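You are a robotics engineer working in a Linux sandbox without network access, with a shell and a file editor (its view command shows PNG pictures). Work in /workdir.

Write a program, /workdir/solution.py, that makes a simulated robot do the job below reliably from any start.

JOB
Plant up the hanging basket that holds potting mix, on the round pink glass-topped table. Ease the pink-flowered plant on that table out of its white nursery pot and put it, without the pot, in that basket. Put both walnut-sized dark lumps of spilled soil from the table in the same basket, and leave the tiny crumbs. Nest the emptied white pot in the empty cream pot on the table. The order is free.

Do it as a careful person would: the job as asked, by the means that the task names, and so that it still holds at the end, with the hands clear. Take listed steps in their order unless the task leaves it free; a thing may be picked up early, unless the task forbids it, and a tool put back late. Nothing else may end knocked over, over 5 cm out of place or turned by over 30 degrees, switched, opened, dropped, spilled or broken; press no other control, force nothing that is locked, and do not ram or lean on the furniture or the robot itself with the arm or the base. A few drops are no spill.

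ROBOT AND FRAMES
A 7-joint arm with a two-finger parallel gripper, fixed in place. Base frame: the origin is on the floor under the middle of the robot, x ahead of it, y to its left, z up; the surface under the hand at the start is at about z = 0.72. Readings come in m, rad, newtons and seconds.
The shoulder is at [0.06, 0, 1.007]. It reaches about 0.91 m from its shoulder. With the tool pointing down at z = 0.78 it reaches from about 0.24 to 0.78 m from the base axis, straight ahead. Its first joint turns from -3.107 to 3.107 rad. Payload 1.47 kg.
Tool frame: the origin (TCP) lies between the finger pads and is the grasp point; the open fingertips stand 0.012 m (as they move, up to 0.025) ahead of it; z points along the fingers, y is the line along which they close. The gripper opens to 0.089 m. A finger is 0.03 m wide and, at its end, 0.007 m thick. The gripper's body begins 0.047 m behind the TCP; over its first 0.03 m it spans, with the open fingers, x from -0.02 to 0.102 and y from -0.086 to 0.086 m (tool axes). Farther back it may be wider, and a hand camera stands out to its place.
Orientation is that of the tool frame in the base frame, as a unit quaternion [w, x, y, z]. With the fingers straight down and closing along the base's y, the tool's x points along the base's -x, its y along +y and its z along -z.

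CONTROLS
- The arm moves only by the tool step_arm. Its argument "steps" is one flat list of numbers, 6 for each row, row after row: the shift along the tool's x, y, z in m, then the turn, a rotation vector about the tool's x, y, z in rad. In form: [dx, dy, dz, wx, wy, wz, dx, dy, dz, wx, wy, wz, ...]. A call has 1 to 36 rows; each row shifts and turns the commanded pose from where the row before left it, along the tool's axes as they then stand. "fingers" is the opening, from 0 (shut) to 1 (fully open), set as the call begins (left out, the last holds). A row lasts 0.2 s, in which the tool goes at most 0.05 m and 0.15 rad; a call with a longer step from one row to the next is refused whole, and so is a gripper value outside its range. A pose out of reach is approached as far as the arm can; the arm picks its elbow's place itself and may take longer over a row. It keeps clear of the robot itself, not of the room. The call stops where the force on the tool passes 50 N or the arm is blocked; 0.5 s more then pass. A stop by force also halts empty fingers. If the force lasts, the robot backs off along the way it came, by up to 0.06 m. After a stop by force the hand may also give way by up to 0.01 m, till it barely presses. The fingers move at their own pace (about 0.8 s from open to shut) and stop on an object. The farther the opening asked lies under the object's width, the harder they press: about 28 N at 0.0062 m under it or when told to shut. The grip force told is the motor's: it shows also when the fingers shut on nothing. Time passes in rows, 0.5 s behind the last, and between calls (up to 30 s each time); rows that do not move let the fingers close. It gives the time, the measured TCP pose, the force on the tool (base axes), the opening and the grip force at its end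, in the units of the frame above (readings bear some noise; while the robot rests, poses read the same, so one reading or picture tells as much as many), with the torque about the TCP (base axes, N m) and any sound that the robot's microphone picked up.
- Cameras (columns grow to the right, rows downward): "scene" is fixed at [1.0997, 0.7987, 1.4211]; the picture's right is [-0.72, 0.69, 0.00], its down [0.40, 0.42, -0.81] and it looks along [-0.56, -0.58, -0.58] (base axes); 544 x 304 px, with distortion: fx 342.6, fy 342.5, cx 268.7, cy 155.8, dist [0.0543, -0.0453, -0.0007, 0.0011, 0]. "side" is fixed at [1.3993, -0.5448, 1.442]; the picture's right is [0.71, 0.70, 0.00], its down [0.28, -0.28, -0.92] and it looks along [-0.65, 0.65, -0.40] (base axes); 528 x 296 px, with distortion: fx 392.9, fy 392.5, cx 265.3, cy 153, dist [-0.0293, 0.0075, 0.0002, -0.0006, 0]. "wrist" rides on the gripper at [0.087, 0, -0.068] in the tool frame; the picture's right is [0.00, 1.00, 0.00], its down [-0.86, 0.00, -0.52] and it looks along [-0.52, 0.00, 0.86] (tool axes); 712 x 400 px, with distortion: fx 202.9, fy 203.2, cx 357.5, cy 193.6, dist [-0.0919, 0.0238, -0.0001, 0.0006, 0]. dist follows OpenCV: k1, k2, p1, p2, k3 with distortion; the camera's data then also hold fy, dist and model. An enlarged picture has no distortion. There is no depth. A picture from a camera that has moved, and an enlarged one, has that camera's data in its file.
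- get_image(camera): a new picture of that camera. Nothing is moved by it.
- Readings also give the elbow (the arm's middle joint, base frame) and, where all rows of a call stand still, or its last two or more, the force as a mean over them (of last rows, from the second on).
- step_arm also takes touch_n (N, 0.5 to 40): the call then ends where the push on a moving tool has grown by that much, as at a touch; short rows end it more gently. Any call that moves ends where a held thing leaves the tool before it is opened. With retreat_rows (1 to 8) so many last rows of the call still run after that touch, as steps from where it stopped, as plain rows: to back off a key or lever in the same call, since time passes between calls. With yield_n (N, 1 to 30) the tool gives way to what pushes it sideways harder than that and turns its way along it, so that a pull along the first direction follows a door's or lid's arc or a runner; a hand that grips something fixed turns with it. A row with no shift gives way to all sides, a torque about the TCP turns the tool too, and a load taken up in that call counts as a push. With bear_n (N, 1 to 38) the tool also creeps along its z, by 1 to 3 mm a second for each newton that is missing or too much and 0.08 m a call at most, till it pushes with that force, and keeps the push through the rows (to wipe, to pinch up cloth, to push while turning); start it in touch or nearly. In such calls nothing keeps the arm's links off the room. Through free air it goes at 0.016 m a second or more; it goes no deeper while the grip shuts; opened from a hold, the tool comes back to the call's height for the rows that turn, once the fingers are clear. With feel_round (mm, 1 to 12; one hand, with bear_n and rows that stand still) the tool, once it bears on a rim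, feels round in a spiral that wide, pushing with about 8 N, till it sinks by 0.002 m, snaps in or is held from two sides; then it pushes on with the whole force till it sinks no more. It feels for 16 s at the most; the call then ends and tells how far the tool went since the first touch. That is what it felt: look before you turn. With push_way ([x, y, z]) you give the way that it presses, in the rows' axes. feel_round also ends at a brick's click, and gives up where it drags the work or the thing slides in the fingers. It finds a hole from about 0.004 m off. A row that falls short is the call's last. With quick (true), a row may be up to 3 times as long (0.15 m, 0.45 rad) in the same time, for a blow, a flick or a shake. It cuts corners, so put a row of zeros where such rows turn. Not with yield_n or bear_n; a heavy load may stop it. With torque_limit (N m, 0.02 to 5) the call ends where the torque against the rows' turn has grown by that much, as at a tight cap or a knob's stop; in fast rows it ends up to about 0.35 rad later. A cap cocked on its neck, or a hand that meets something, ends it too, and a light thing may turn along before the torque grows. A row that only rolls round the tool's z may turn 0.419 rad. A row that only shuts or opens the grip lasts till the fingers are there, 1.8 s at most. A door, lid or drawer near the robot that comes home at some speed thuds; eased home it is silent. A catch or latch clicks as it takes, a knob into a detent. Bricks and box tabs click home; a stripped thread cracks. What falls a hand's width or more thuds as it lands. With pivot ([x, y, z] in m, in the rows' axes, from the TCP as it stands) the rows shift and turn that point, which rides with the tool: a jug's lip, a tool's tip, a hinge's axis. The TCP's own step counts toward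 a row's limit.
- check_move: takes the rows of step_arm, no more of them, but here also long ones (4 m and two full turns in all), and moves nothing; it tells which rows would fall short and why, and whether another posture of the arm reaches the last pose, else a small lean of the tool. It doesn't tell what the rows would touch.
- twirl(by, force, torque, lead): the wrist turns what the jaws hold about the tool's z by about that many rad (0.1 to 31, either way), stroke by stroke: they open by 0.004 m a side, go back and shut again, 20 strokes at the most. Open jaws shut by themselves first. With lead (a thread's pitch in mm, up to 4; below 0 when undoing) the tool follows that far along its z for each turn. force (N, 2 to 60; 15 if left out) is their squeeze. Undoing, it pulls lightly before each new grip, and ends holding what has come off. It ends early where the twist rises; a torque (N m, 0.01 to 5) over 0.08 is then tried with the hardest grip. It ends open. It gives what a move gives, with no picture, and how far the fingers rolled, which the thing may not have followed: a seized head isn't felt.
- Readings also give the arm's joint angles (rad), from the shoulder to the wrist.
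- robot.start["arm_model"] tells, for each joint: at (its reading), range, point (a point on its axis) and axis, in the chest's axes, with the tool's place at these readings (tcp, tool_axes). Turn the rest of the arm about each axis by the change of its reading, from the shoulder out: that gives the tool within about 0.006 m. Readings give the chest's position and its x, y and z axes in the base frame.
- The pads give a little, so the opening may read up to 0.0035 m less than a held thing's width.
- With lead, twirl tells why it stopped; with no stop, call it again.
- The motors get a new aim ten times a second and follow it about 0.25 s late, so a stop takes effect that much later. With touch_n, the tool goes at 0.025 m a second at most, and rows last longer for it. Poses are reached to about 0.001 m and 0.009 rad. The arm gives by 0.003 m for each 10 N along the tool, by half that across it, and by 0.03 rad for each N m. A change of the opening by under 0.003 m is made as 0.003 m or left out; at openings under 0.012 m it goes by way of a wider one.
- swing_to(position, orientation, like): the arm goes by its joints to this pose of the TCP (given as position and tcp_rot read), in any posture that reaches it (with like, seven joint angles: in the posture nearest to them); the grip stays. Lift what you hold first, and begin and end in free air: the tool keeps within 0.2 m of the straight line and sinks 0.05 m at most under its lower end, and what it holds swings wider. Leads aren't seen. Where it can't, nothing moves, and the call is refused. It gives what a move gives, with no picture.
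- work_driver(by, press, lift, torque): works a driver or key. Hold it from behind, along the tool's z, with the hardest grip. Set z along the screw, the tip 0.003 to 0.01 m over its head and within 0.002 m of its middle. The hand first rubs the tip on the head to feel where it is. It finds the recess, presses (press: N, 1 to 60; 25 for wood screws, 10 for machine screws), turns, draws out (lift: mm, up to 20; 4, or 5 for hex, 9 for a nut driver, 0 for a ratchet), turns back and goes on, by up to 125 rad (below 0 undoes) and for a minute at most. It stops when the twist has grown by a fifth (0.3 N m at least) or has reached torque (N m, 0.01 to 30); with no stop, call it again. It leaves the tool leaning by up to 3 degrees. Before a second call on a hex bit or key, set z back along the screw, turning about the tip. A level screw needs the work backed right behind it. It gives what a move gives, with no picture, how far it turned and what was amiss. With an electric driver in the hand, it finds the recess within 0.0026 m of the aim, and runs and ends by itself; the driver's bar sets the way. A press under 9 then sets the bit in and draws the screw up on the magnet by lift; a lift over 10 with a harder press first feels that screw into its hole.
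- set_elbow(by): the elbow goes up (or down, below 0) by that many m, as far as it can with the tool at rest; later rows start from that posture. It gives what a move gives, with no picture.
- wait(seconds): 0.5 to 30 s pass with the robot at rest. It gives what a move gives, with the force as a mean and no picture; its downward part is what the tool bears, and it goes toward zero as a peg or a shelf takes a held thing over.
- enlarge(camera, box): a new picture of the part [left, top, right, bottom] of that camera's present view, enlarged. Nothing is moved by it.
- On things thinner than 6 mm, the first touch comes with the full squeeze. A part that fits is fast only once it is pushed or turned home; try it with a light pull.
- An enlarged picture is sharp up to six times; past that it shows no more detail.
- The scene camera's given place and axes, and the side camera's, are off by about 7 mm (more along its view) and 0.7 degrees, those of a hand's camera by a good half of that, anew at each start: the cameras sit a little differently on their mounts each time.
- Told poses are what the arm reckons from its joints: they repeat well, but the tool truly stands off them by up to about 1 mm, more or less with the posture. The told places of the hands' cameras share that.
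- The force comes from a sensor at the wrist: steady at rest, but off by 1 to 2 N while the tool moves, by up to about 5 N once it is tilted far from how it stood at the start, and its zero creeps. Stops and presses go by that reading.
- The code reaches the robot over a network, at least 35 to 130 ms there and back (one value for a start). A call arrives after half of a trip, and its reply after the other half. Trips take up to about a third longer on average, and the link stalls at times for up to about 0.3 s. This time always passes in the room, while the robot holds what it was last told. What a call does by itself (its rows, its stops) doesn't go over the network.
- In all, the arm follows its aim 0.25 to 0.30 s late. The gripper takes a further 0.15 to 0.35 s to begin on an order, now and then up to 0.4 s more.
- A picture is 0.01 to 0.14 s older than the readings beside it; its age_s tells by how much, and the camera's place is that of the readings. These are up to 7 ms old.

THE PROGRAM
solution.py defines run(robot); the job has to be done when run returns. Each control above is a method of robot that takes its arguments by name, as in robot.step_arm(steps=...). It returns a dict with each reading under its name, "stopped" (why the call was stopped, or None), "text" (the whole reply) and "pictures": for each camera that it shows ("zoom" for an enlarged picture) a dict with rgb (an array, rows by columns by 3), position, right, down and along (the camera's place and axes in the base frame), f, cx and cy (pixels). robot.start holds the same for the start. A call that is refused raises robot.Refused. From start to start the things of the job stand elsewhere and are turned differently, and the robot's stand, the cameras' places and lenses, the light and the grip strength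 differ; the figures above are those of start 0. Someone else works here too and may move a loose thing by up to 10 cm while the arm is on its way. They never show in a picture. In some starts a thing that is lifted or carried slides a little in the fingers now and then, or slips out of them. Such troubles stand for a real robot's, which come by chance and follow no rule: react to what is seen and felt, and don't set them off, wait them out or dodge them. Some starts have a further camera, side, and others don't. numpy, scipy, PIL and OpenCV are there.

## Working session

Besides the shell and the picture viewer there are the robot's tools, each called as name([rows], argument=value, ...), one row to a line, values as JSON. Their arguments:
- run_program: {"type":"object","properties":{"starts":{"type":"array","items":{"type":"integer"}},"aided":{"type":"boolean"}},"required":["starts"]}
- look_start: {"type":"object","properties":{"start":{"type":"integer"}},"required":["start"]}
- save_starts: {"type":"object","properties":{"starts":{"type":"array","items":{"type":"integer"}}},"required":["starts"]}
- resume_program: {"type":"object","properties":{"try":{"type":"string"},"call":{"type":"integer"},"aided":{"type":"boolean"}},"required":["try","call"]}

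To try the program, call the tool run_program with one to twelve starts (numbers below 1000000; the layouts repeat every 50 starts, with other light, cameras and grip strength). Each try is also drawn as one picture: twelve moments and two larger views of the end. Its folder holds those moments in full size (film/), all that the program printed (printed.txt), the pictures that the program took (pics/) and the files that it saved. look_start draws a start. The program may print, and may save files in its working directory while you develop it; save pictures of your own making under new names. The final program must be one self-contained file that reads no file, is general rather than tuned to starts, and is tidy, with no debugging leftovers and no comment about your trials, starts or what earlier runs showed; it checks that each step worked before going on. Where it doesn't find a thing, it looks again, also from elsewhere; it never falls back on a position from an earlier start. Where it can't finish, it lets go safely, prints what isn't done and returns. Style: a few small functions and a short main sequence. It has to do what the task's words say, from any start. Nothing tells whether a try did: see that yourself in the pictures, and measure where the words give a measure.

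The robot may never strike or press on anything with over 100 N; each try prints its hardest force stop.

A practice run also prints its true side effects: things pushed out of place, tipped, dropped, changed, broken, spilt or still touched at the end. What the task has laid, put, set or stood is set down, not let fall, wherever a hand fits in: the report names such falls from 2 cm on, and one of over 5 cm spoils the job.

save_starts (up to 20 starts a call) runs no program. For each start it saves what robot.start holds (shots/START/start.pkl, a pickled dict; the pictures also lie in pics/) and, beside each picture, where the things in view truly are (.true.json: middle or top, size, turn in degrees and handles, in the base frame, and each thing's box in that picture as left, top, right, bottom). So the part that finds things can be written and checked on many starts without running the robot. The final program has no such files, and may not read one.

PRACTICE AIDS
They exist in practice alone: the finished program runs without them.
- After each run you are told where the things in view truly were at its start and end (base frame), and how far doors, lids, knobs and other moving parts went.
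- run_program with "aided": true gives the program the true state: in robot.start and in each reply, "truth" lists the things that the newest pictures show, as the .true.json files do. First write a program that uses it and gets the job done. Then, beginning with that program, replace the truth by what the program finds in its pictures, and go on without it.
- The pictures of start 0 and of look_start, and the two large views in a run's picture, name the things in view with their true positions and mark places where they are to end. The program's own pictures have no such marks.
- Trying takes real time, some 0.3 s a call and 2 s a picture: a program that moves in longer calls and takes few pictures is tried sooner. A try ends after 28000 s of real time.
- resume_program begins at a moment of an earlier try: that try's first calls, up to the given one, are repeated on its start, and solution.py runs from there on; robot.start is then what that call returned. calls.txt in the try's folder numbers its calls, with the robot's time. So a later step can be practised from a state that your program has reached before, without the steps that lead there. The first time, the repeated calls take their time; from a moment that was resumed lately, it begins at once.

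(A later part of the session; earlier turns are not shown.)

```bash
cd /workdir && cat src/c_task.py
```

```text
# ---------------------------------------------------------------- what is where

class Job:
    """The arm, and where the things were last seen. A thing's place is the middle of its foot."""

    def __init__(self, robot):
        self.robot, self.arm = robot, Arm(robot)
        self.table, _ = find_table([View(picture) for picture in robot.start["pictures"].values()])
        self.basket = self.ahead = self.lane = self.jar = self.cream_home = self.fallen = None
        self.plant = self.branch = self.hold = None
        self.pots, self.clods, self.tried, self.gathered, self.planted = {}, [], [], 0, False
        self.mounting = np.zeros(3)

    def spot(self, distance, angle):
        """A place on the table, by its distance from the middle and its angle from the basket."""
        return self.table + distance * heading(self.ahead + angle)

    def hulls(self, *but):
        things = {"basket": [placed(1.03 * BASKET, self.basket)]}
        things.update({name: [placed(1.12 * POT, foot - 0.01 * UP)] for name, foot in self.pots.items()})
        if self.plant:
            things["plant"] = [placed(1.1 * BALL, *self.plant)]
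        if self.jar is not None:
            things["jar"] = [placed(1.1 * JAR, self.jar)]
        return [hull for name, hulls in things.items() if name not in but for hull in hulls]

    def obstacles(self, *but):
        rings = [(self.basket, *ring)
                 for ring in ((0.165, 0.192, 0.13, 0.157), (0.14, 0.175, 0.09, 0.13), (0, 0.15, 0, 0.06))]
        rings += [(foot, 0, *ring) for name, foot in self.pots.items() if name not in but
                  for ring in ((0.046, 0, 0.07), (POT_RIM, 0.07, POT_HEIGHT + foot[2] - TABLE))]
        rings += [(clod, 0, 0.022, 0, 0.03) for clod in self.clods]
        if self.jar is not None:
            rings += [(self.jar, 0, 0.052, 0, 0.17), (self.jar, 0, 0.1, 0.165, 0.175)]
        if "plant" in but:
            return rings
        foot, axes = self.plant
        if axes[2, 2] < 0.8:
            return rings + [(foot + 0.17 * axes[:, 2], 0, 0.11, 0, 0.22), (foot + 0.055 * axes[:, 2], 0, 0.055, 0, 0.1)]
        return rings + [(foot, 0, radius, low + foot[2] - TABLE, high + foot[2] - TABLE)
                        for radius, low, high in ((0.085, 0.122, 0.25), (0.105, 0.135, 0.215), (0.125, 0.145, 0.18))]

    def view(self):
        self.arm.rest()
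        picture = self.robot.get_image(camera="wrist")["pictures"]["wrist"]
        hand = [placed(part, self.arm.p, self.arm.R) for part in hand_parts(self.arm.width)]
        return View(picture, self.arm.R, self.mounting).classify(self.table, hand)

    def close_view(self, view, place):
        column, row = np.clip(view.pixels(place), 36, np.array(view.size[::-1]) - 37).astype(int).tolist()
        reply = self.robot.enlarge(camera="wrist", box=[column - 36, row - 36, column + 36, row + 36])
        return View(reply["pictures"]["zoom"], self.arm.R, self.mounting)

    def sides(self, target):
        first = np.copysign(80, self.arm.joints[6])
        return azimuth_of(target) + np.array([first, -first, 180, 125, -125])

    def look(self, see, target, back, azimuths, count=2):
        """View the target from one side after another; tells whether `see` found what it looks for."""
        views = []
        for azimuth in azimuths:
            self.arm.travel(above(target - back * heading(azimuth)), tool(azimuth), OPEN)
            views.append(self.view())
            if len(views) >= count and see(views[-count:]):
                return True
        return False

    def find(self, see, target, back=0.04, azimuths=None):
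        if not self.look(see, target, back, self.sides(target) if azimuths is None else azimuths):
            raise Setback("it is not to be seen from any side")

    def see_table(self, views):
        self.table, ring = find_table(views)
        self.pots, self.plant, self.jar = {}, None, None
        if ring < 0.1 or not self.see_basket(views):
            return False
        self.ahead = azimuth_of(self.basket - self.table)
        if not (self.see_potted(views) and self.see_pot(views, "cream", self.table, GLASS)):
            return False
        jar, share = find_upright(Evidence(views, "pot", self.hulls()), JAR, self.table, GLASS)
        self.jar = jar if share > 0.1 else None
        return True

    def see_mounting(self, views):
        """Find the camera's offset on the hand that makes all the views agree on the cream pot's place."""
        feet, shares = zip(*(find_upright(Evidence([view], "pot", self.hulls("cream")), POT, self.pots["cream"], 0.12)
                             for view in views))
        equations = np.vstack([np.c_[np.eye(2), -view.hand[:2, :2]] for view in views])
        solution, misfit = np.linalg.lstsq(equations, np.array(feet)[:, :2].ravel(), rcond=None)[:2]
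        if min(shares) < 0.25 or misfit[0] > 0.007 ** 2:
            return False
        self.mounting[:2] += solution[2:]
        return True

    def see_basket(self, views):
        foot, share = find_upright(Evidence(views, "basket"), BASKET, self.table, 0.26)
        if share < 0.12 or apart(foot, self.table) > GLASS:
            return False
        self.basket, self.lane = foot, azimuth_of(foot) + 28
        return True

    def see_potted(self, views):
        foot, share = find_upright(Evidence(views, "leaves", self.hulls("white", "plant")), LEAVES, self.table, GLASS)
        if share < 0.25:
            return False
        if not self.see_pot(views, "white", foot, 0.03, 0.025):
            self.pots["white"] = foot
        self.plant = (self.pots["white"], np.eye(3))
        return True

    def see_pot(self, views, name, near, radius, least=0.25):
        others = self.hulls(name, *(["plant"] if self.plant and apart(self.plant[0], near) < 0.04 else []))
        shape = np.r_[POT, POT - (near[2] - TABLE) * UP]
        foot, share = find_upright(Evidence(views, "pot", others), shape, near, radius, near[2])
        if share > least:
            self.pots[name] = foot
        return share > least

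    def see_clods(self, views):
        self.see_basket(views)
        if not self.planted:
            self.see_potted(views)
            self.see_pot(views, "cream", self.pots["cream"], 0.12)
        self.clods = find_clods(Evidence(views, "clod", self.hulls()), self.table)
        return bool(self.clods)

    def see_ball(self, views):
        foot, axes, share = find_lying(Evidence(views, "ball", self.hulls("plant")), BALL, LYING, self.table, GLASS)
        leafy = Evidence(views, "leaves").share(placed(LEAVES, foot, axes))
        if share < 0.25 or leafy < 0.15 or apart(foot, self.table) > TABLE_RIM + 0.03:
            return False
        self.plant = (foot, axes)
        self.branch = find_branch(views, foot, axes)
        return True

    def see_pots(self, views):
        """Find both empty pots; the white one may have fallen over."""
        self.see_basket(views)
        if not self.see_pot(views, "cream", self.pots["cream"], 0.12):
            return False
        evidence, near = Evidence(views, "pot", self.hulls("white")), self.pots["white"]
        foot, share = find_upright(evidence, POT, near, 0.2)
        *fallen, lying_share = find_lying(evidence, POT, POT_LYING, near, 0.2, range(0, 360, 45))
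        self.fallen = fallen if evidence.score(placed(POT, *fallen)) > evidence.score(placed(POT, foot)) else None
        if (lying_share if self.fallen else share) < 0.25:
            return False
        self.pots["white"] = foot
        return True

    def see_planted(self, views):
        foot, share = find_upright(Evidence(views, "leaves"), LEAVES, self.basket, 0.25, TABLE + 0.06)
        self.planted = share > 0.2 and apart(foot, self.basket) < BASKET_RIM + 0.06
        if self.planted:
            self.plant = (foot, np.eye(3))
        return self.planted


def stand_clear(job):
    """Set down whatever is held, let go of it, and draw the hand back."""
    arm = job.arm
    if arm.holds():
        with suppress(Setback):
            arm.lower(TABLE + 0.025, 2.5)
        arm.grip(arm.width + 0.015)
    if arm.p[2] < TRAVEL - 0.05:
        with suppress(Setback):
            arm.go(arm.p - 0.14 * arm.R[:, 2], step=0.012)


def survey(job):
    job.find(job.see_table, job.table, 0.15)
    job.look(job.see_mounting, job.pots["cream"], 0.04, job.sides(job.pots["cream"]), 3)
    job.find(job.see_table, job.table, 0.15)
    return True


# ---------------------------------------------------------------- the lumps of soil

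def measure_clod(job, clod):
    """A lump's place, the narrow and long widths of its firm core, and the azimuth of its flat flanks."""
    def merit(camera):
        sight = np.linspace(clod, camera, 12)[1:]
        return min(least_gap(sight, 0, job.obstacles()), 0.04) - 0.1 * apart(camera, clod)

    camera = max((at_height(place, TRAVEL + 0.07) for place in places_around(clod, 0.15, 0.03)), key=merit)
    azimuth = next(side for side in job.sides(clod) if (clod - camera) @ heading(side) > -0.035)
    job.arm.travel(above(camera + 0.087 * heading(azimuth)), tool(azimuth), OPEN)
    view = job.view()
    evidence = Evidence([view], "clod", job.hulls())
    seen = [c for c in find_clods(evidence, job.table) if apart(c, clod) < 0.02]
    if not seen and evidence.share(placed(CLOD, clod)) < 0:
        raise Setback("no lump is to be seen there from above")
    clod = (clod + seen[0]) / 2 if seen else clod
    (narrow, long), length = clod_outline(job.close_view(view, clod), clod)
    flanks = length + np.interp(narrow, (0.0438, 0.0453), (1, 23))
    return clod, (np.interp(narrow, *NARROW_CORE), np.interp(long, *LONG_CORE)), flanks


def grasp_clod(job, clod):
    """Take a lump across its narrow way if the hand has room for that, or else across its length."""
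    arm = job.arm
    clod, widths, flanks = measure_clod(job, clod)

    def way(quarter, askew, pitch, straight):
        reach = 0.024 * np.cos(np.radians(pitch)) + 0.013 * np.sin(np.radians(abs(pitch)))
        azimuth = flanks + 90 * quarter + askew
        place = at_height(clod - 0.011 * np.sin(np.radians(pitch)) * heading(azimuth), TABLE + 0.003 + reach)
        poses = [drawn_back(place, tool(azimuth, pitch), distance, straight) for distance in (0.2, 0.11, 0.06, 0.03, 0)]
        poses.insert(0, (above(poses[0][0]), tool(azimuth)))
        return 18 * (quarter % 2) + askew ** 2 / 50 + abs(pitch) / 6 - 5 * straight, poses

    ways = [way(*choice) for choice in product(range(4), (-18, -9, 0, 9, 18), range(-56, 49, 8), (0.03, 0.11, 0.2))]
    poses = best_way(arm, ways, 0.06, job.obstacles(), 0.01)
    place, R = poses[-1]
    arm.travel(*poses[0], 0.062)
    if arm.follow(poses[1:4], touch_n=6):
        failure = "something is in the hand's way"
    elif Evidence([job.view()], "clod", job.hulls()).share(placed(CLOD, clod)) < -0.2:
        failure = "the lump is no longer there"
    elif arm.follow(poses[4:], step=0.005, touch_n=3) and arm.p[2] > place[2] + 0.005:
        failure = "something is under the fingers"
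    elif close_on_clod(arm, widths[int(abs(R[:, 1] @ heading(flanks)) > 0.7)]):
        return
    else:
        failure = "missed the lump"
    arm.grip(0.055)
    arm.follow([pose for pose in poses[::-1] if pose[0][2] > arm.p[2] + 0.005])
    raise Setback(failure)


def close_on_clod(arm, width):
    """Close in one go: jaws that stop just short of their aim jolt a lump apart, and a deep aim crushes it."""
    arm.grip(width + 0.008)
    opening = arm.aim - 0.0032 if arm.squeeze > 0.9 else width - 0.0035
    while opening > 0.015:
        arm.grip(opening)
        if arm.width > opening + 0.001 and arm.squeeze > 3.5:
            return True
        opening -= 0.0032 if arm.squeeze > 0.9 else 0.004
    return False


def exposure(job, poses):
    """How long, and how near the table's edge, a carried thing hangs high over the glass."""
    return sum(max(np.linalg.norm(b - a), 0.3 * np.linalg.norm(rotation_vector(Ra.T @ Rb)))
               * np.clip((a[2] + b[2]) / 2 - 0.78, 0, 0.1) * apart((a + b) / 2, job.table) ** 2
               for (a, Ra), (b, Rb) in zip(poses, poses[1:]))


def carry_clod(job, angle):
    """Carry the lump low to the table's middle, in one sweep over the basket's rim, and down onto the mix."""
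    arm, place = job.arm, job.basket + 0.092 * heading(job.lane + angle)
    start, R, azimuth = arm.p + 0.006 * UP, arm.R, azimuth_of(-arm.R[:, 0])

    def way_over(straight, stops, gate, z, by, turned_at):
        back = start - straight * R[:, 2]
        places = [start, back, at_height(back, max(back[2], TABLE + 0.06))]
        places += [job.spot(*stop) + 0.075 * UP for stop in stops]
        places += [at_height((places[-1] + job.spot(*gate)) / 2, z), at_height(job.spot(*gate), z)]
        turned_at = max(len(places) - turned_at, 3)
        poses = [(p, R if k < turned_at else tool(azimuth + by)) for k, p in enumerate(places)]
        return 9000 * exposure(job, poses) + 20 * z + abs(by) / 60, poses

    def way_in(azimuth, lean):
        R = turn(heading(azimuth_of(place) - 90), lean) @ tool(azimuth)
        poses = [over[-1]] + [(at_height(place, z), R) for z in (0.92, 0.88, 0.825)]
        return lean / 10 + np.linalg.norm(rotation_vector(over[-1][1].T @ R)) / 2, poses

    choices = product((0.024, 0.11, 0.2), LOW_WAYS, GATES, (0.925, 1.01), range(-90, 91, 45), (1, 3, 4))
    over = best_way(arm, [way_over(*choice) for choice in choices], 0.04, job.obstacles(), 0.009, True)
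    choices = product(range(0, 360, 15), range(0, 33, 8))
    down = best_way(arm, [way_in(*choice) for choice in choices], 0.055, job.obstacles(), 0.008, True)
    arm.follow(over[:-2], step=0.02)
    arm.follow(over[-2:] + down[1:-1], step=0.048, sweep=0.145)
    if not arm.holds():
        raise Slip("the fingers are empty")
    for _ in range(2):
        arm.lower(0.8, 1.2)
        arm.rest(1)
    arm.grip(arm.width + 0.01)
    arm.go(*down[1])


def gather_clod(job):
    sides = job.sides(job.table)
    if not job.look(job.see_clods, job.table, 0.15, sides if job.gathered < 2 else sides[:2]):
        return job.gathered >= 2
    merits = [apart(clod, job.pots["white"]) - sum(apart(clod, place) < 0.02 for place in job.tried)
              for clod in job.clods[:max(1, 2 - job.gathered)]]
    job.tried.append(job.clods.pop(np.argmax(merits)))
    grasp_clod(job, job.tried[-1])
    try:
        carry_clod(job, 170 if job.planted else 98 + 36 * (job.gathered % 2))
    except Slip:
        if apart(job.arm.p, job.basket) > 0.16:
            raise
    job.gathered += 1
    return False


# ---------------------------------------------------------------- unpotting

def side_grasp(forward, up, dip, roll, azimuth=0):
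    """A grasp from the side, as the place and frame of the tool in the thing's own axes."""
    return forward * heading(azimuth) + up * UP, tool(azimuth, 90 - dip, roll)


def held(place, axes, grasp, point=(0, 0)):
    """The tool pose that brings a point (forward, up) of a held thing with these axes to a place."""
< truncated lines 312-329 >
..., 180 + roll)

    def see_again(within):
        before = job.pots["white"]
        if not job.see_pot([job.view()], "white", before, 0.02, 0.2) or apart(before, job.pots["white"]) > within:
            arm.follow([pose(0.15, 0.03, 17, 50), pose(0.19, 0.12, 35, 25)], step=0.02)
            raise Setback("the plant is no longer there")

    arm.travel(*pose(0.19, 0.29, 90), 0)
    arm.follow([pose(0.19, 0.12, 35, 25), pose(0.15, 0.03, 17, 50)])
    see_again(0.03)
    arm.follow([pose(0.15, 0.03, 17, 50), pose(0.075, 0.005, 17, 50), pose(0.075, 0, 12)], step=0.02, sweep=0.08)
    see_again(0.012)
    arm.grip(OPEN)
    arm.go(*pose(0.03, 0, 12), step=0.004)
    lift_pot(arm, *pose(-0.01, 0, 12))
    return POUR_SIDE - slew


def lift_pot(arm, place, R):
    """Creep forward till the pot sits deep between the fingers, take it, and lift it off the table."""
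    arm.go(place, R, step=0.0012)
    arm.grip(0.078)
    if not arm.holds():
        raise Setback("missed the pot")
    arm.go(arm.p + 0.02 * UP, step=0.01)


def carry_pot(arm, place, R):
    """A pot that slid in the fingers meets the table early; it is pressed upright and taken anew."""
    forward = unit(at_height(R[:, 2], 0))
    for _ in range(3):
        arm.go(place, R, step=0.02, sweep=0.08)
        if not arm.lower(place[2] - 0.011, 3):
            return
        arm.go(arm.p - 0.036 * forward - 0.012 * UP, step=0.0015, bear_n=10, push_way=(-R[2]).tolist())
        arm.grip(OPEN)
        arm.go(at_height(arm.p, TABLE + 0.038), tool(azimuth_of(forward), 78, 180), step=0.003)
        lift_pot(arm, arm.p + 0.012 * forward, arm.R)


def pour(job, hand, steeper):
    """Tip the pot till the leaves lie on the table, and draw it back off the root ball."""
    arm = job.arm
    grasp = side_grasp(-0.006, 0.036, 7.5, 180, hand)
    spot, azimuth = job.spot(0.267, 178.5), job.ahead + 9.6

    def tipped(s):
        return held(spot + 0.02 * UP, leaning(azimuth + 30 * (1 - s), 5 + 53 * s), grasp, (POT_FOOT, 0))

    carry_pot(arm, *tipped(0))
    arm.follow([tipped(s) for s in np.linspace(0, 1, 9)])
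    for along, rise, tilt in POUR:
        mouth = spot + along * heading(azimuth) + rise * UP
        arm.go(*held(mouth, leaning(azimuth, tilt + steeper), grasp, (POT_RIM, POT_HEIGHT)), step=0.004, sweep=0.04)
        if arm.squeeze < 7 and arm.aim > 0.07:
            arm.grip(arm.aim - 0.0032)
    arm.go(*held(job.spot(*STAND) + 0.15 * heading(azimuth + 170) + 0.07 * UP,
                 leaning(azimuth + 10, 55) @ turn(UP, 0.7 * hand), side_grasp(-0.008, 0.04, 8, 180)))


def stand_heading(job):
    def pose_at(slew):
        return held(job.spot(*STAND), np.eye(3), side_grasp(-0.1, 0.032, 18, 180, job.ahead + 44.6 - slew))

    return job.ahead + 44.6 - slew_to_reach(job.arm, pose_at, 40)


def right_pot(job):
    """Bring the pot upright, just over a free place beside the plant."""
    grasp = side_grasp(-0.008, 0.04, 8, 180)
    spot, azimuth = job.spot(*STAND), stand_heading(job)
    job.arm.follow([held(spot - 0.03 * heading(azimuth) + 0.03 * UP, leaning(azimuth, 4), grasp),
                    held(spot + 0.02 * UP, leaning(azimuth, 4), grasp)])


def stand_pot(job):
    arm, azimuth = job.arm, stand_heading(job)
    if arm.lower(arm.p[2] - 0.035, 2) and arm.p[2] > TABLE + 0.046:
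        arm.lower(TABLE + 0.04, 10)
    arm.grip(OPEN)
    start, R, u = arm.p, tool(azimuth, 72, 180), heading(azimuth)
    job.pots["white"] = job.spot(*STAND)
    arm.go(start - 0.008 * u - 0.008 * UP, R, step=0.004)
    arm.go(start - 0.09 * u - 0.008 * UP, R, step=0.008)
    arm.go(start - 0.12 * u + 0.2 * UP, tool(azimuth, 30, 180))


def pick_up_fallen(job):
    """Straddle the narrow end of the fallen pot, take it farther up, and stand it again."""
    arm, azimuth = job.arm, stand_heading(job)
    poses = [held(*job.fallen, side_grasp(forward, up, 8, 180))
             for forward, up in ((-0.16, 0.003), (-0.06, 0.003), (-0.008, 0.003), (-0.008, 0.04))]
    arm.travel(*poses[0], OPEN)
    arm.go(*poses[1])
    if arm.go(*poses[2], step=0.005, touch_n=3):
        raise Setback("the fingers met the pot")
    arm.go(*poses[3], step=0.004)
    arm.grip(0.079)
    if not arm.holds():
        raise Setback("missed the fallen pot")
    arm.go(at_height(arm.p, 0.97), step=0.02)
    arm.go(at_height(job.spot(*STAND) - 0.06 * heading(azimuth), 0.97), tool(azimuth, 0, 180))
    arm.go(arm.p - 0.06 * UP, tool(azimuth, 70, 180))
    right_pot(job)
    stand_pot(job)


def unpot(job):
    if job.plant[1][2, 2] < 0.8 and job.look(job.see_ball, job.plant[0], 0.08, job.sides(job.plant[0])[:2]):
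        return True
    job.find(job.see_potted, job.table, 0.15)
    hand = grasp_potted(job)
    full = job.arm.load()
    job.plant = (job.spot(0.237, 177) + 0.03 * UP, leaning(job.ahead, LYING))
    for steeper in (0, 6, 12):
        pour(job, hand, steeper)
        right_pot(job)
        emptied = full - job.arm.load() > 1.7
        if emptied:
            break
    stand_pot(job)
    return emptied


# ---------------------------------------------------------------- moving empty pots

def rim_pose(foot, side, flip, lean, rise):
    """The pinch on the wall of a pot at the given side, the pads parallel to the wall and leaning along it."""
    R = turn(heading(side + 90), 7) @ tool(side + 90 * flip, -lean)
    slant = 0.011 * np.sin(np.radians(lean)) * heading(side + 90 * flip)
    return foot + slant + (POT_RIM - 0.0025) * heading(side) + (POT_HEIGHT - 0.002 + rise) * UP, R


def pinch_pot(job, name, target, lift, turns):
    """Pinch a pot's rim at a side where the hand has room all the way to the target."""
    arm, foot = job.arm, job.pots[name]

    def way(side, flip, lean, by):
        poses = [rim_pose(foot, side, flip, lean, rise) for rise in (0.16, 0.025, 0, lift + target[2] - foot[2])]
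        poses += [rim_pose(target, side + by, flip, lean, rise) for rise in (lift, 0)]
        return lean + abs(by) / 30 + abs(wrapped(side + by - azimuth_of(-target))) / 60, poses

    ways = [way(*choice) for choice in product(range(0, 360, 15), (1, -1), (0, 20, 35), turns)]
    poses = best_way(arm, ways, 0.03, job.obstacles("white", "cream"), 0.025)
    arm.travel(*poses[0], 0.032)
    arm.go(*poses[1])
    if not job.see_pot([job.view()], name, foot, 0.02, 0.15) or apart(foot, job.pots[name]) > 0.015:
        raise Setback("the pot is no longer there")
    if arm.go(*poses[2], step=0.005, touch_n=4):
        raise Setback("the fingers met the rim")
    arm.grip(0.012)
    arm.grip(0)
    if not arm.holds():
        arm.grip(0.03)
        raise Setback("missed the rim")
    return poses[3:]


def release_pot(job, name, foot):
    job.arm.grip(0.02)
    job.arm.go(job.arm.p - 0.1 * job.arm.R[:, 2])
    job.pots[name] = foot


def shift_pot(job, name, target):
    """Move a pot, or two nested ones, just over the table without turning it."""
    arm = job.arm
    *poses, (home, _) = pinch_pot(job, name, target, 0.006, (0,))
    arm.follow(poses, step=0.012)
    arm.lower(home[2] - 0.008, 2)
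    release_pot(job, name, target)


def make_room(job):
    """Move the cream pot aside if it stands where the plant is to be tipped out."""
    cream = job.pots["cream"]
    job.find(lambda views: job.see_pot(views, "cream", cream, 0.2), cream)
    cream = job.pots["cream"]
    if apart(cream, job.spot(*STAND)) > 0.125 and apart(cream, job.spot(0.1, 180)) > 0.17:
        return True
    if job.cream_home is None:
        job.cream_home = cream
    shift_pot(job, "cream", job.spot(0.22, 251))
    return False


def put_back(job):
    if job.cream_home is None:
        return True
    job.find(lambda views: job.see_pot(views, "white", job.pots["white"], 0.12), job.pots["white"])
    if apart(job.pots["white"], job.cream_home) < 0.02:
        return True
    shift_pot(job, "white", job.cream_home + NESTED * UP)
    return False


def nest(job):
    arm = job.arm
    job.find(job.see_pots, (job.pots["white"] + job.pots["cream"]) / 2)
    if job.fallen:
        pick_up_fallen(job)
        return False
    foot, target = job.pots["white"], job.pots["cream"] + NESTED * UP
    lifted, over, (home, R) = pinch_pot(job, "white", target, 0.105, (0, 30, -30, 60, -60))
    arm.go(*lifted, step=0.025)
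    arm.go(*over, step=0.025, sweep=0.1)
    if not arm.go(home + 0.04 * UP, R, step=0.015, touch_n=3):
        arm.lower(home[2] - 0.025, 3)
    if not arm.holds():
        raise Slip("the fingers are empty")
    if abs(arm.p[2] - home[2]) > 0.012:
        arm.follow([over, lifted], step=0.025, sweep=0.1)
        arm.lower(TABLE + 0.1, 2)
        release_pot(job, "white", foot)
        raise Setback("the pot did not sink into the other")
    release_pot(job, "white", target)
    del job.pots["cream"]
    return True


# ---------------------------------------------------------------- planting

def grasp_ball(job):
    """Slide the open fingers along the lying root ball from its foot, leaning off the trailing branch."""
    arm, (foot, axes) = job.arm, job.plant
    lean = np.sign(job.branch) * np.clip(70 - abs(job.branch), 0, 49)
    hover, *poses = [held(foot, axes @ turn(UP, lean), side_grasp(*way, 0)) for way in SLIDE_ON]
    if clearance([hover] + poses, OPEN, job.obstacles("plant")) < -0.01:
        raise Setback("there is no room for the hand")
    arm.travel(*hover, OPEN)
    evidence = Evidence([job.view()], "ball", job.hulls("plant"))
    seen, _, share = find_lying(evidence, BALL, LYING, foot + BALL_HEIGHT / 2 * axes[:, 2], 0, [azimuth_of(axes[:, 2])])
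    if share < 0.4 or apart(seen, foot) > 0.015:
        raise Setback("the plant is no longer there")
    if arm.follow(poses, step=0.005, touch_n=15) and arm.off(poses[-1]) > 0.018:
        raise Setback("something is in the hand's way")
    for width in np.arange(0.0798, 0.06, -0.0032):
        arm.grip(width)
        if arm.squeeze > 13:
            return
    raise Setback("missed the root ball")


def measure_hold(taken, now, place, R):
    """The hand's place on the root ball (forward, up, dip), from how its specks have moved since it was taken."""
    def specks(view, forward, up, dip, twist):
        offset, frame = side_grasp(forward, up, dip, 0)
        skin = taken.sample(view.colours[0], place + (BALL_SIDE @ turn(UP, twist) - offset) @ frame @ R.T)
        return unit((skin - cv2.GaussianBlur(skin, (0, 0), 4)).ravel())

    pattern = specks(taken, *BALL_HOLD, 0)
    guesses = product(np.arange(-0.02, 0, 0.004), np.arange(0.063, 0.095, 0.003), range(-5, 22, 3), range(-8, 9, 4))
    hold = climb(lambda hold: specks(now, *hold) @ pattern, guesses, (0.002, 0.001, 1, 2))
    return hold[:3] if specks(now, *hold) @ pattern > 0.55 else SAGGED_HOLD


def planting_pose(job, reach, z, left=6):
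    """The hand holding the plant beyond the basket's middle, leaning it outward and towards its branch."""
    forward = heading(job.lane)
    axes = turn(forward, -left * np.sign(job.branch)) @ leaning(job.lane, max(7, 19 - job.hold[2]))
    place, R = held(job.basket + reach * forward, axes, side_grasp(*job.hold, 0))
    return at_height(place, z), R


def carry_plant(job):
    """Right the plant and carry it over the rim of the basket."""
    arm, (_, axes), taken = job.arm, job.plant, job.view()
    start, R, hinge = arm.p, arm.R, unit(np.cross(axes[:, 2], UP))
    back, aside = -0.05 * heading(azimuth_of(axes[:, 2])), 0.05 * hinge
    job.hold = SAGGED_HOLD
    over, level = planting_pose(job, REACH, 0.97, 0)
    try:
        arm.follow([(start + 0.1 * s * UP + min(4 * s, 1) * back + s ** 2 * aside, turn(hinge, s * LYING) @ R)
                    for s in np.linspace(0, 0.95, 16)[1:]])
        arm.follow([(at_height(job.spot(0.12, 195), over[2]), level), (over, level)], step=0.025)
        job.hold = measure_hold(taken, job.view(), start, R)
        arm.go(*planting_pose(job, REACH, 0.915), step=0.012, sweep=0.06)
    finally:
        job.plant = (at_height(arm.p, TABLE), axes)


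def bed_in(job):
    """Rock the root ball down into the mix till it stands firm, drawing it back as its foot slides down the slope."""
    arm = job.arm
    load = arm.load()
    arm.lower(0.88, 2.5)
    z, seated = arm.p[2], 0
    for step in range(1, 18):
        if z > 0.857 and load + arm.force[2] < 10:
            z -= 0.005
        else:
            seated += 1
        p, R = planting_pose(job, REACH - 0.002 * min(step, 10), z)
        arm.follow([(p, R @ turn(UP, roll)) for roll in (4, -4, 4, -4, 0)], sweep=0.07)
        if seated >= 3 and step >= 10:
            break


def leave_plant(job):
    """Open the fingers, turn them off the branch, and back out from under the leaves."""
    arm = job.arm
    arm.grip(OPEN)
    start, R = arm.p, arm.R
    away = 14 - slew_to_reach(arm, lambda by: (start, turn(UP, 14 - by) @ R), 10) if job.branch > 0 else 0
    with suppress(Setback):
        arm.go(start + 0.004 * UP, turn(UP, away) @ R, sweep=0.06)
    arm.follow([(start - back * heading(job.lane + away) + rise * UP, tool(job.lane + away, 90 - dip))
                for back, rise, dip in EXIT], step=0.007, sweep=0.05)


def find_plant(job):
    """View the lying plant from behind its foot, where the leaves hide neither ball nor branch."""
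    for _ in range(2):
        foot, axes = job.plant
        job.find(job.see_ball, foot, 0.08, azimuth_of(axes[:, 2]) + np.array([50, -50, 180, 110, -110]))
        if apart(foot, job.plant[0]) < 0.04 and axes[:, 2] @ job.plant[1][:, 2] > 0.95:
            break


def plant_up(job):
    over_basket = apart(job.plant[0], job.basket) < BASKET_RIM
    if over_basket and job.look(job.see_planted, job.basket, 0.1, job.sides(job.basket)):
        return True
    find_plant(job)
    grasp_ball(job)
    carry_plant(job)
    try:
        bed_in(job)
    except Setback as why:
        print("bed_in:", why)
    leave_plant(job)
    return False


# ---------------------------------------------------------------- the job

def persist(job, step, tries):
    """Run a step till it reports that it is done."""
    for _ in range(tries):
        try:
            if step(job):
                return True
        except (Setback, job.robot.Refused) as why:
            print(f"{step.__name__}: {why}")
            stand_clear(job)
    return False


def run(robot):
    job = Job(robot)
    found = persist(job, survey, 3)
    gathered = found and persist(job, gather_clod, 10)
    bare = found and persist(job, make_room, 4) and persist(job, unpot, 3)
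    nested = bare and persist(job, nest, 5)
    planted = bare and persist(job, plant_up, 5)
    gathered = gathered or planted and persist(job, gather_clod, 6)
    tidy = not nested or persist(job, put_back, 4)
    for done, part in ((gathered, "both lumps of soil in the basket"), (planted, "the plant in the basket"),
                       (nested, "the white pot in the cream pot"), (tidy, "the cream pot back in its place")):
        if not done:
            print("not done:", part)
```

```bash
cd /workdir && sed -n 305,335p src/c_task.py && ls runs/137_start120 && tail -25 runs/137_start120/calls.txt | cut -c1-260 && cat runs/137_start120/printed.txt
```

```text
def side_grasp(forward, up, dip, roll, azimuth=0):
    """A grasp from the side, as the place and frame of the tool in the thing's own axes."""
    return forward * heading(azimuth) + up * UP, tool(azimuth, 90 - dip, roll)


def held(place, axes, grasp, point=(0, 0)):
    """The tool pose that brings a point (forward, up) of a held thing with these axes to a place."""
    offset, frame = grasp
    return place + axes @ (offset - [point[0], 0, point[1]]), axes @ frame


def slew_to_reach(arm, pose_at, most):
    """By how much the hand's heading has to be turned to the right for a pose to be in easy reach."""
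    return next((slew for slew in range(0, most, 5) if arm.kinematics.at_ease(*pose_at(slew))), most)


def grasp_potted(job):
    """Come in under the leaves, rolled so that the camera passes them, and take the pot's sides."""
    arm = job.arm
    slew = slew_to_reach(arm, lambda by: held(job.pots["white"], np.eye(3),
                                              side_grasp(-0.15, 0.068, 17, 230, job.ahead + 74.6 - by)), 25)
    azimuth = job.ahead + 74.6 - slew

    def pose(back, rise, dip, roll=0):
        return job.pots["white"] - back * heading(azimuth) + (0.038 + rise) * UP, tool(azimuth, 90 - dip, 180 + roll)

    def see_again(within):
        before = job.pots["white"]
        if not job.see_pot([job.view()], "white", before, 0.02, 0.2) or apart(before, job.pots["white"]) > within:
            arm.follow([pose(0.15, 0.03, 17, 50), pose(0.19, 0.12, 35, 25)], step=0.02)
            raise Setback("the plant is no longer there")
calls.txt
film
film.png
pics
printed.txt
solution.py
218 403.2 s step_arm
219 405.4 s step_arm
220 407.9 s step_arm
221 410.4 s step_arm
222 412.8 s step_arm
223 415.2 s step_arm
224 417.7 s step_arm
225 420.5 s step_arm
226 422.9 s step_arm
227 425.0 s step_arm
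228 427.6 s step_arm
229 435.4 s step_arm
230 438.8 s step_arm
231 440.4 s swing_to
232 441.2 s step_arm
233 442.3 s wait
234 442.4 s get_image
235 446.9 s swing_to
236 447.7 s step_arm
237 448.8 s wait
238 448.9 s get_image
239 451.8 s swing_to
240 452.8 s step_arm
241 453.9 s wait
242 454.0 s get_image
plant_up: it slipped out of the fingers
```

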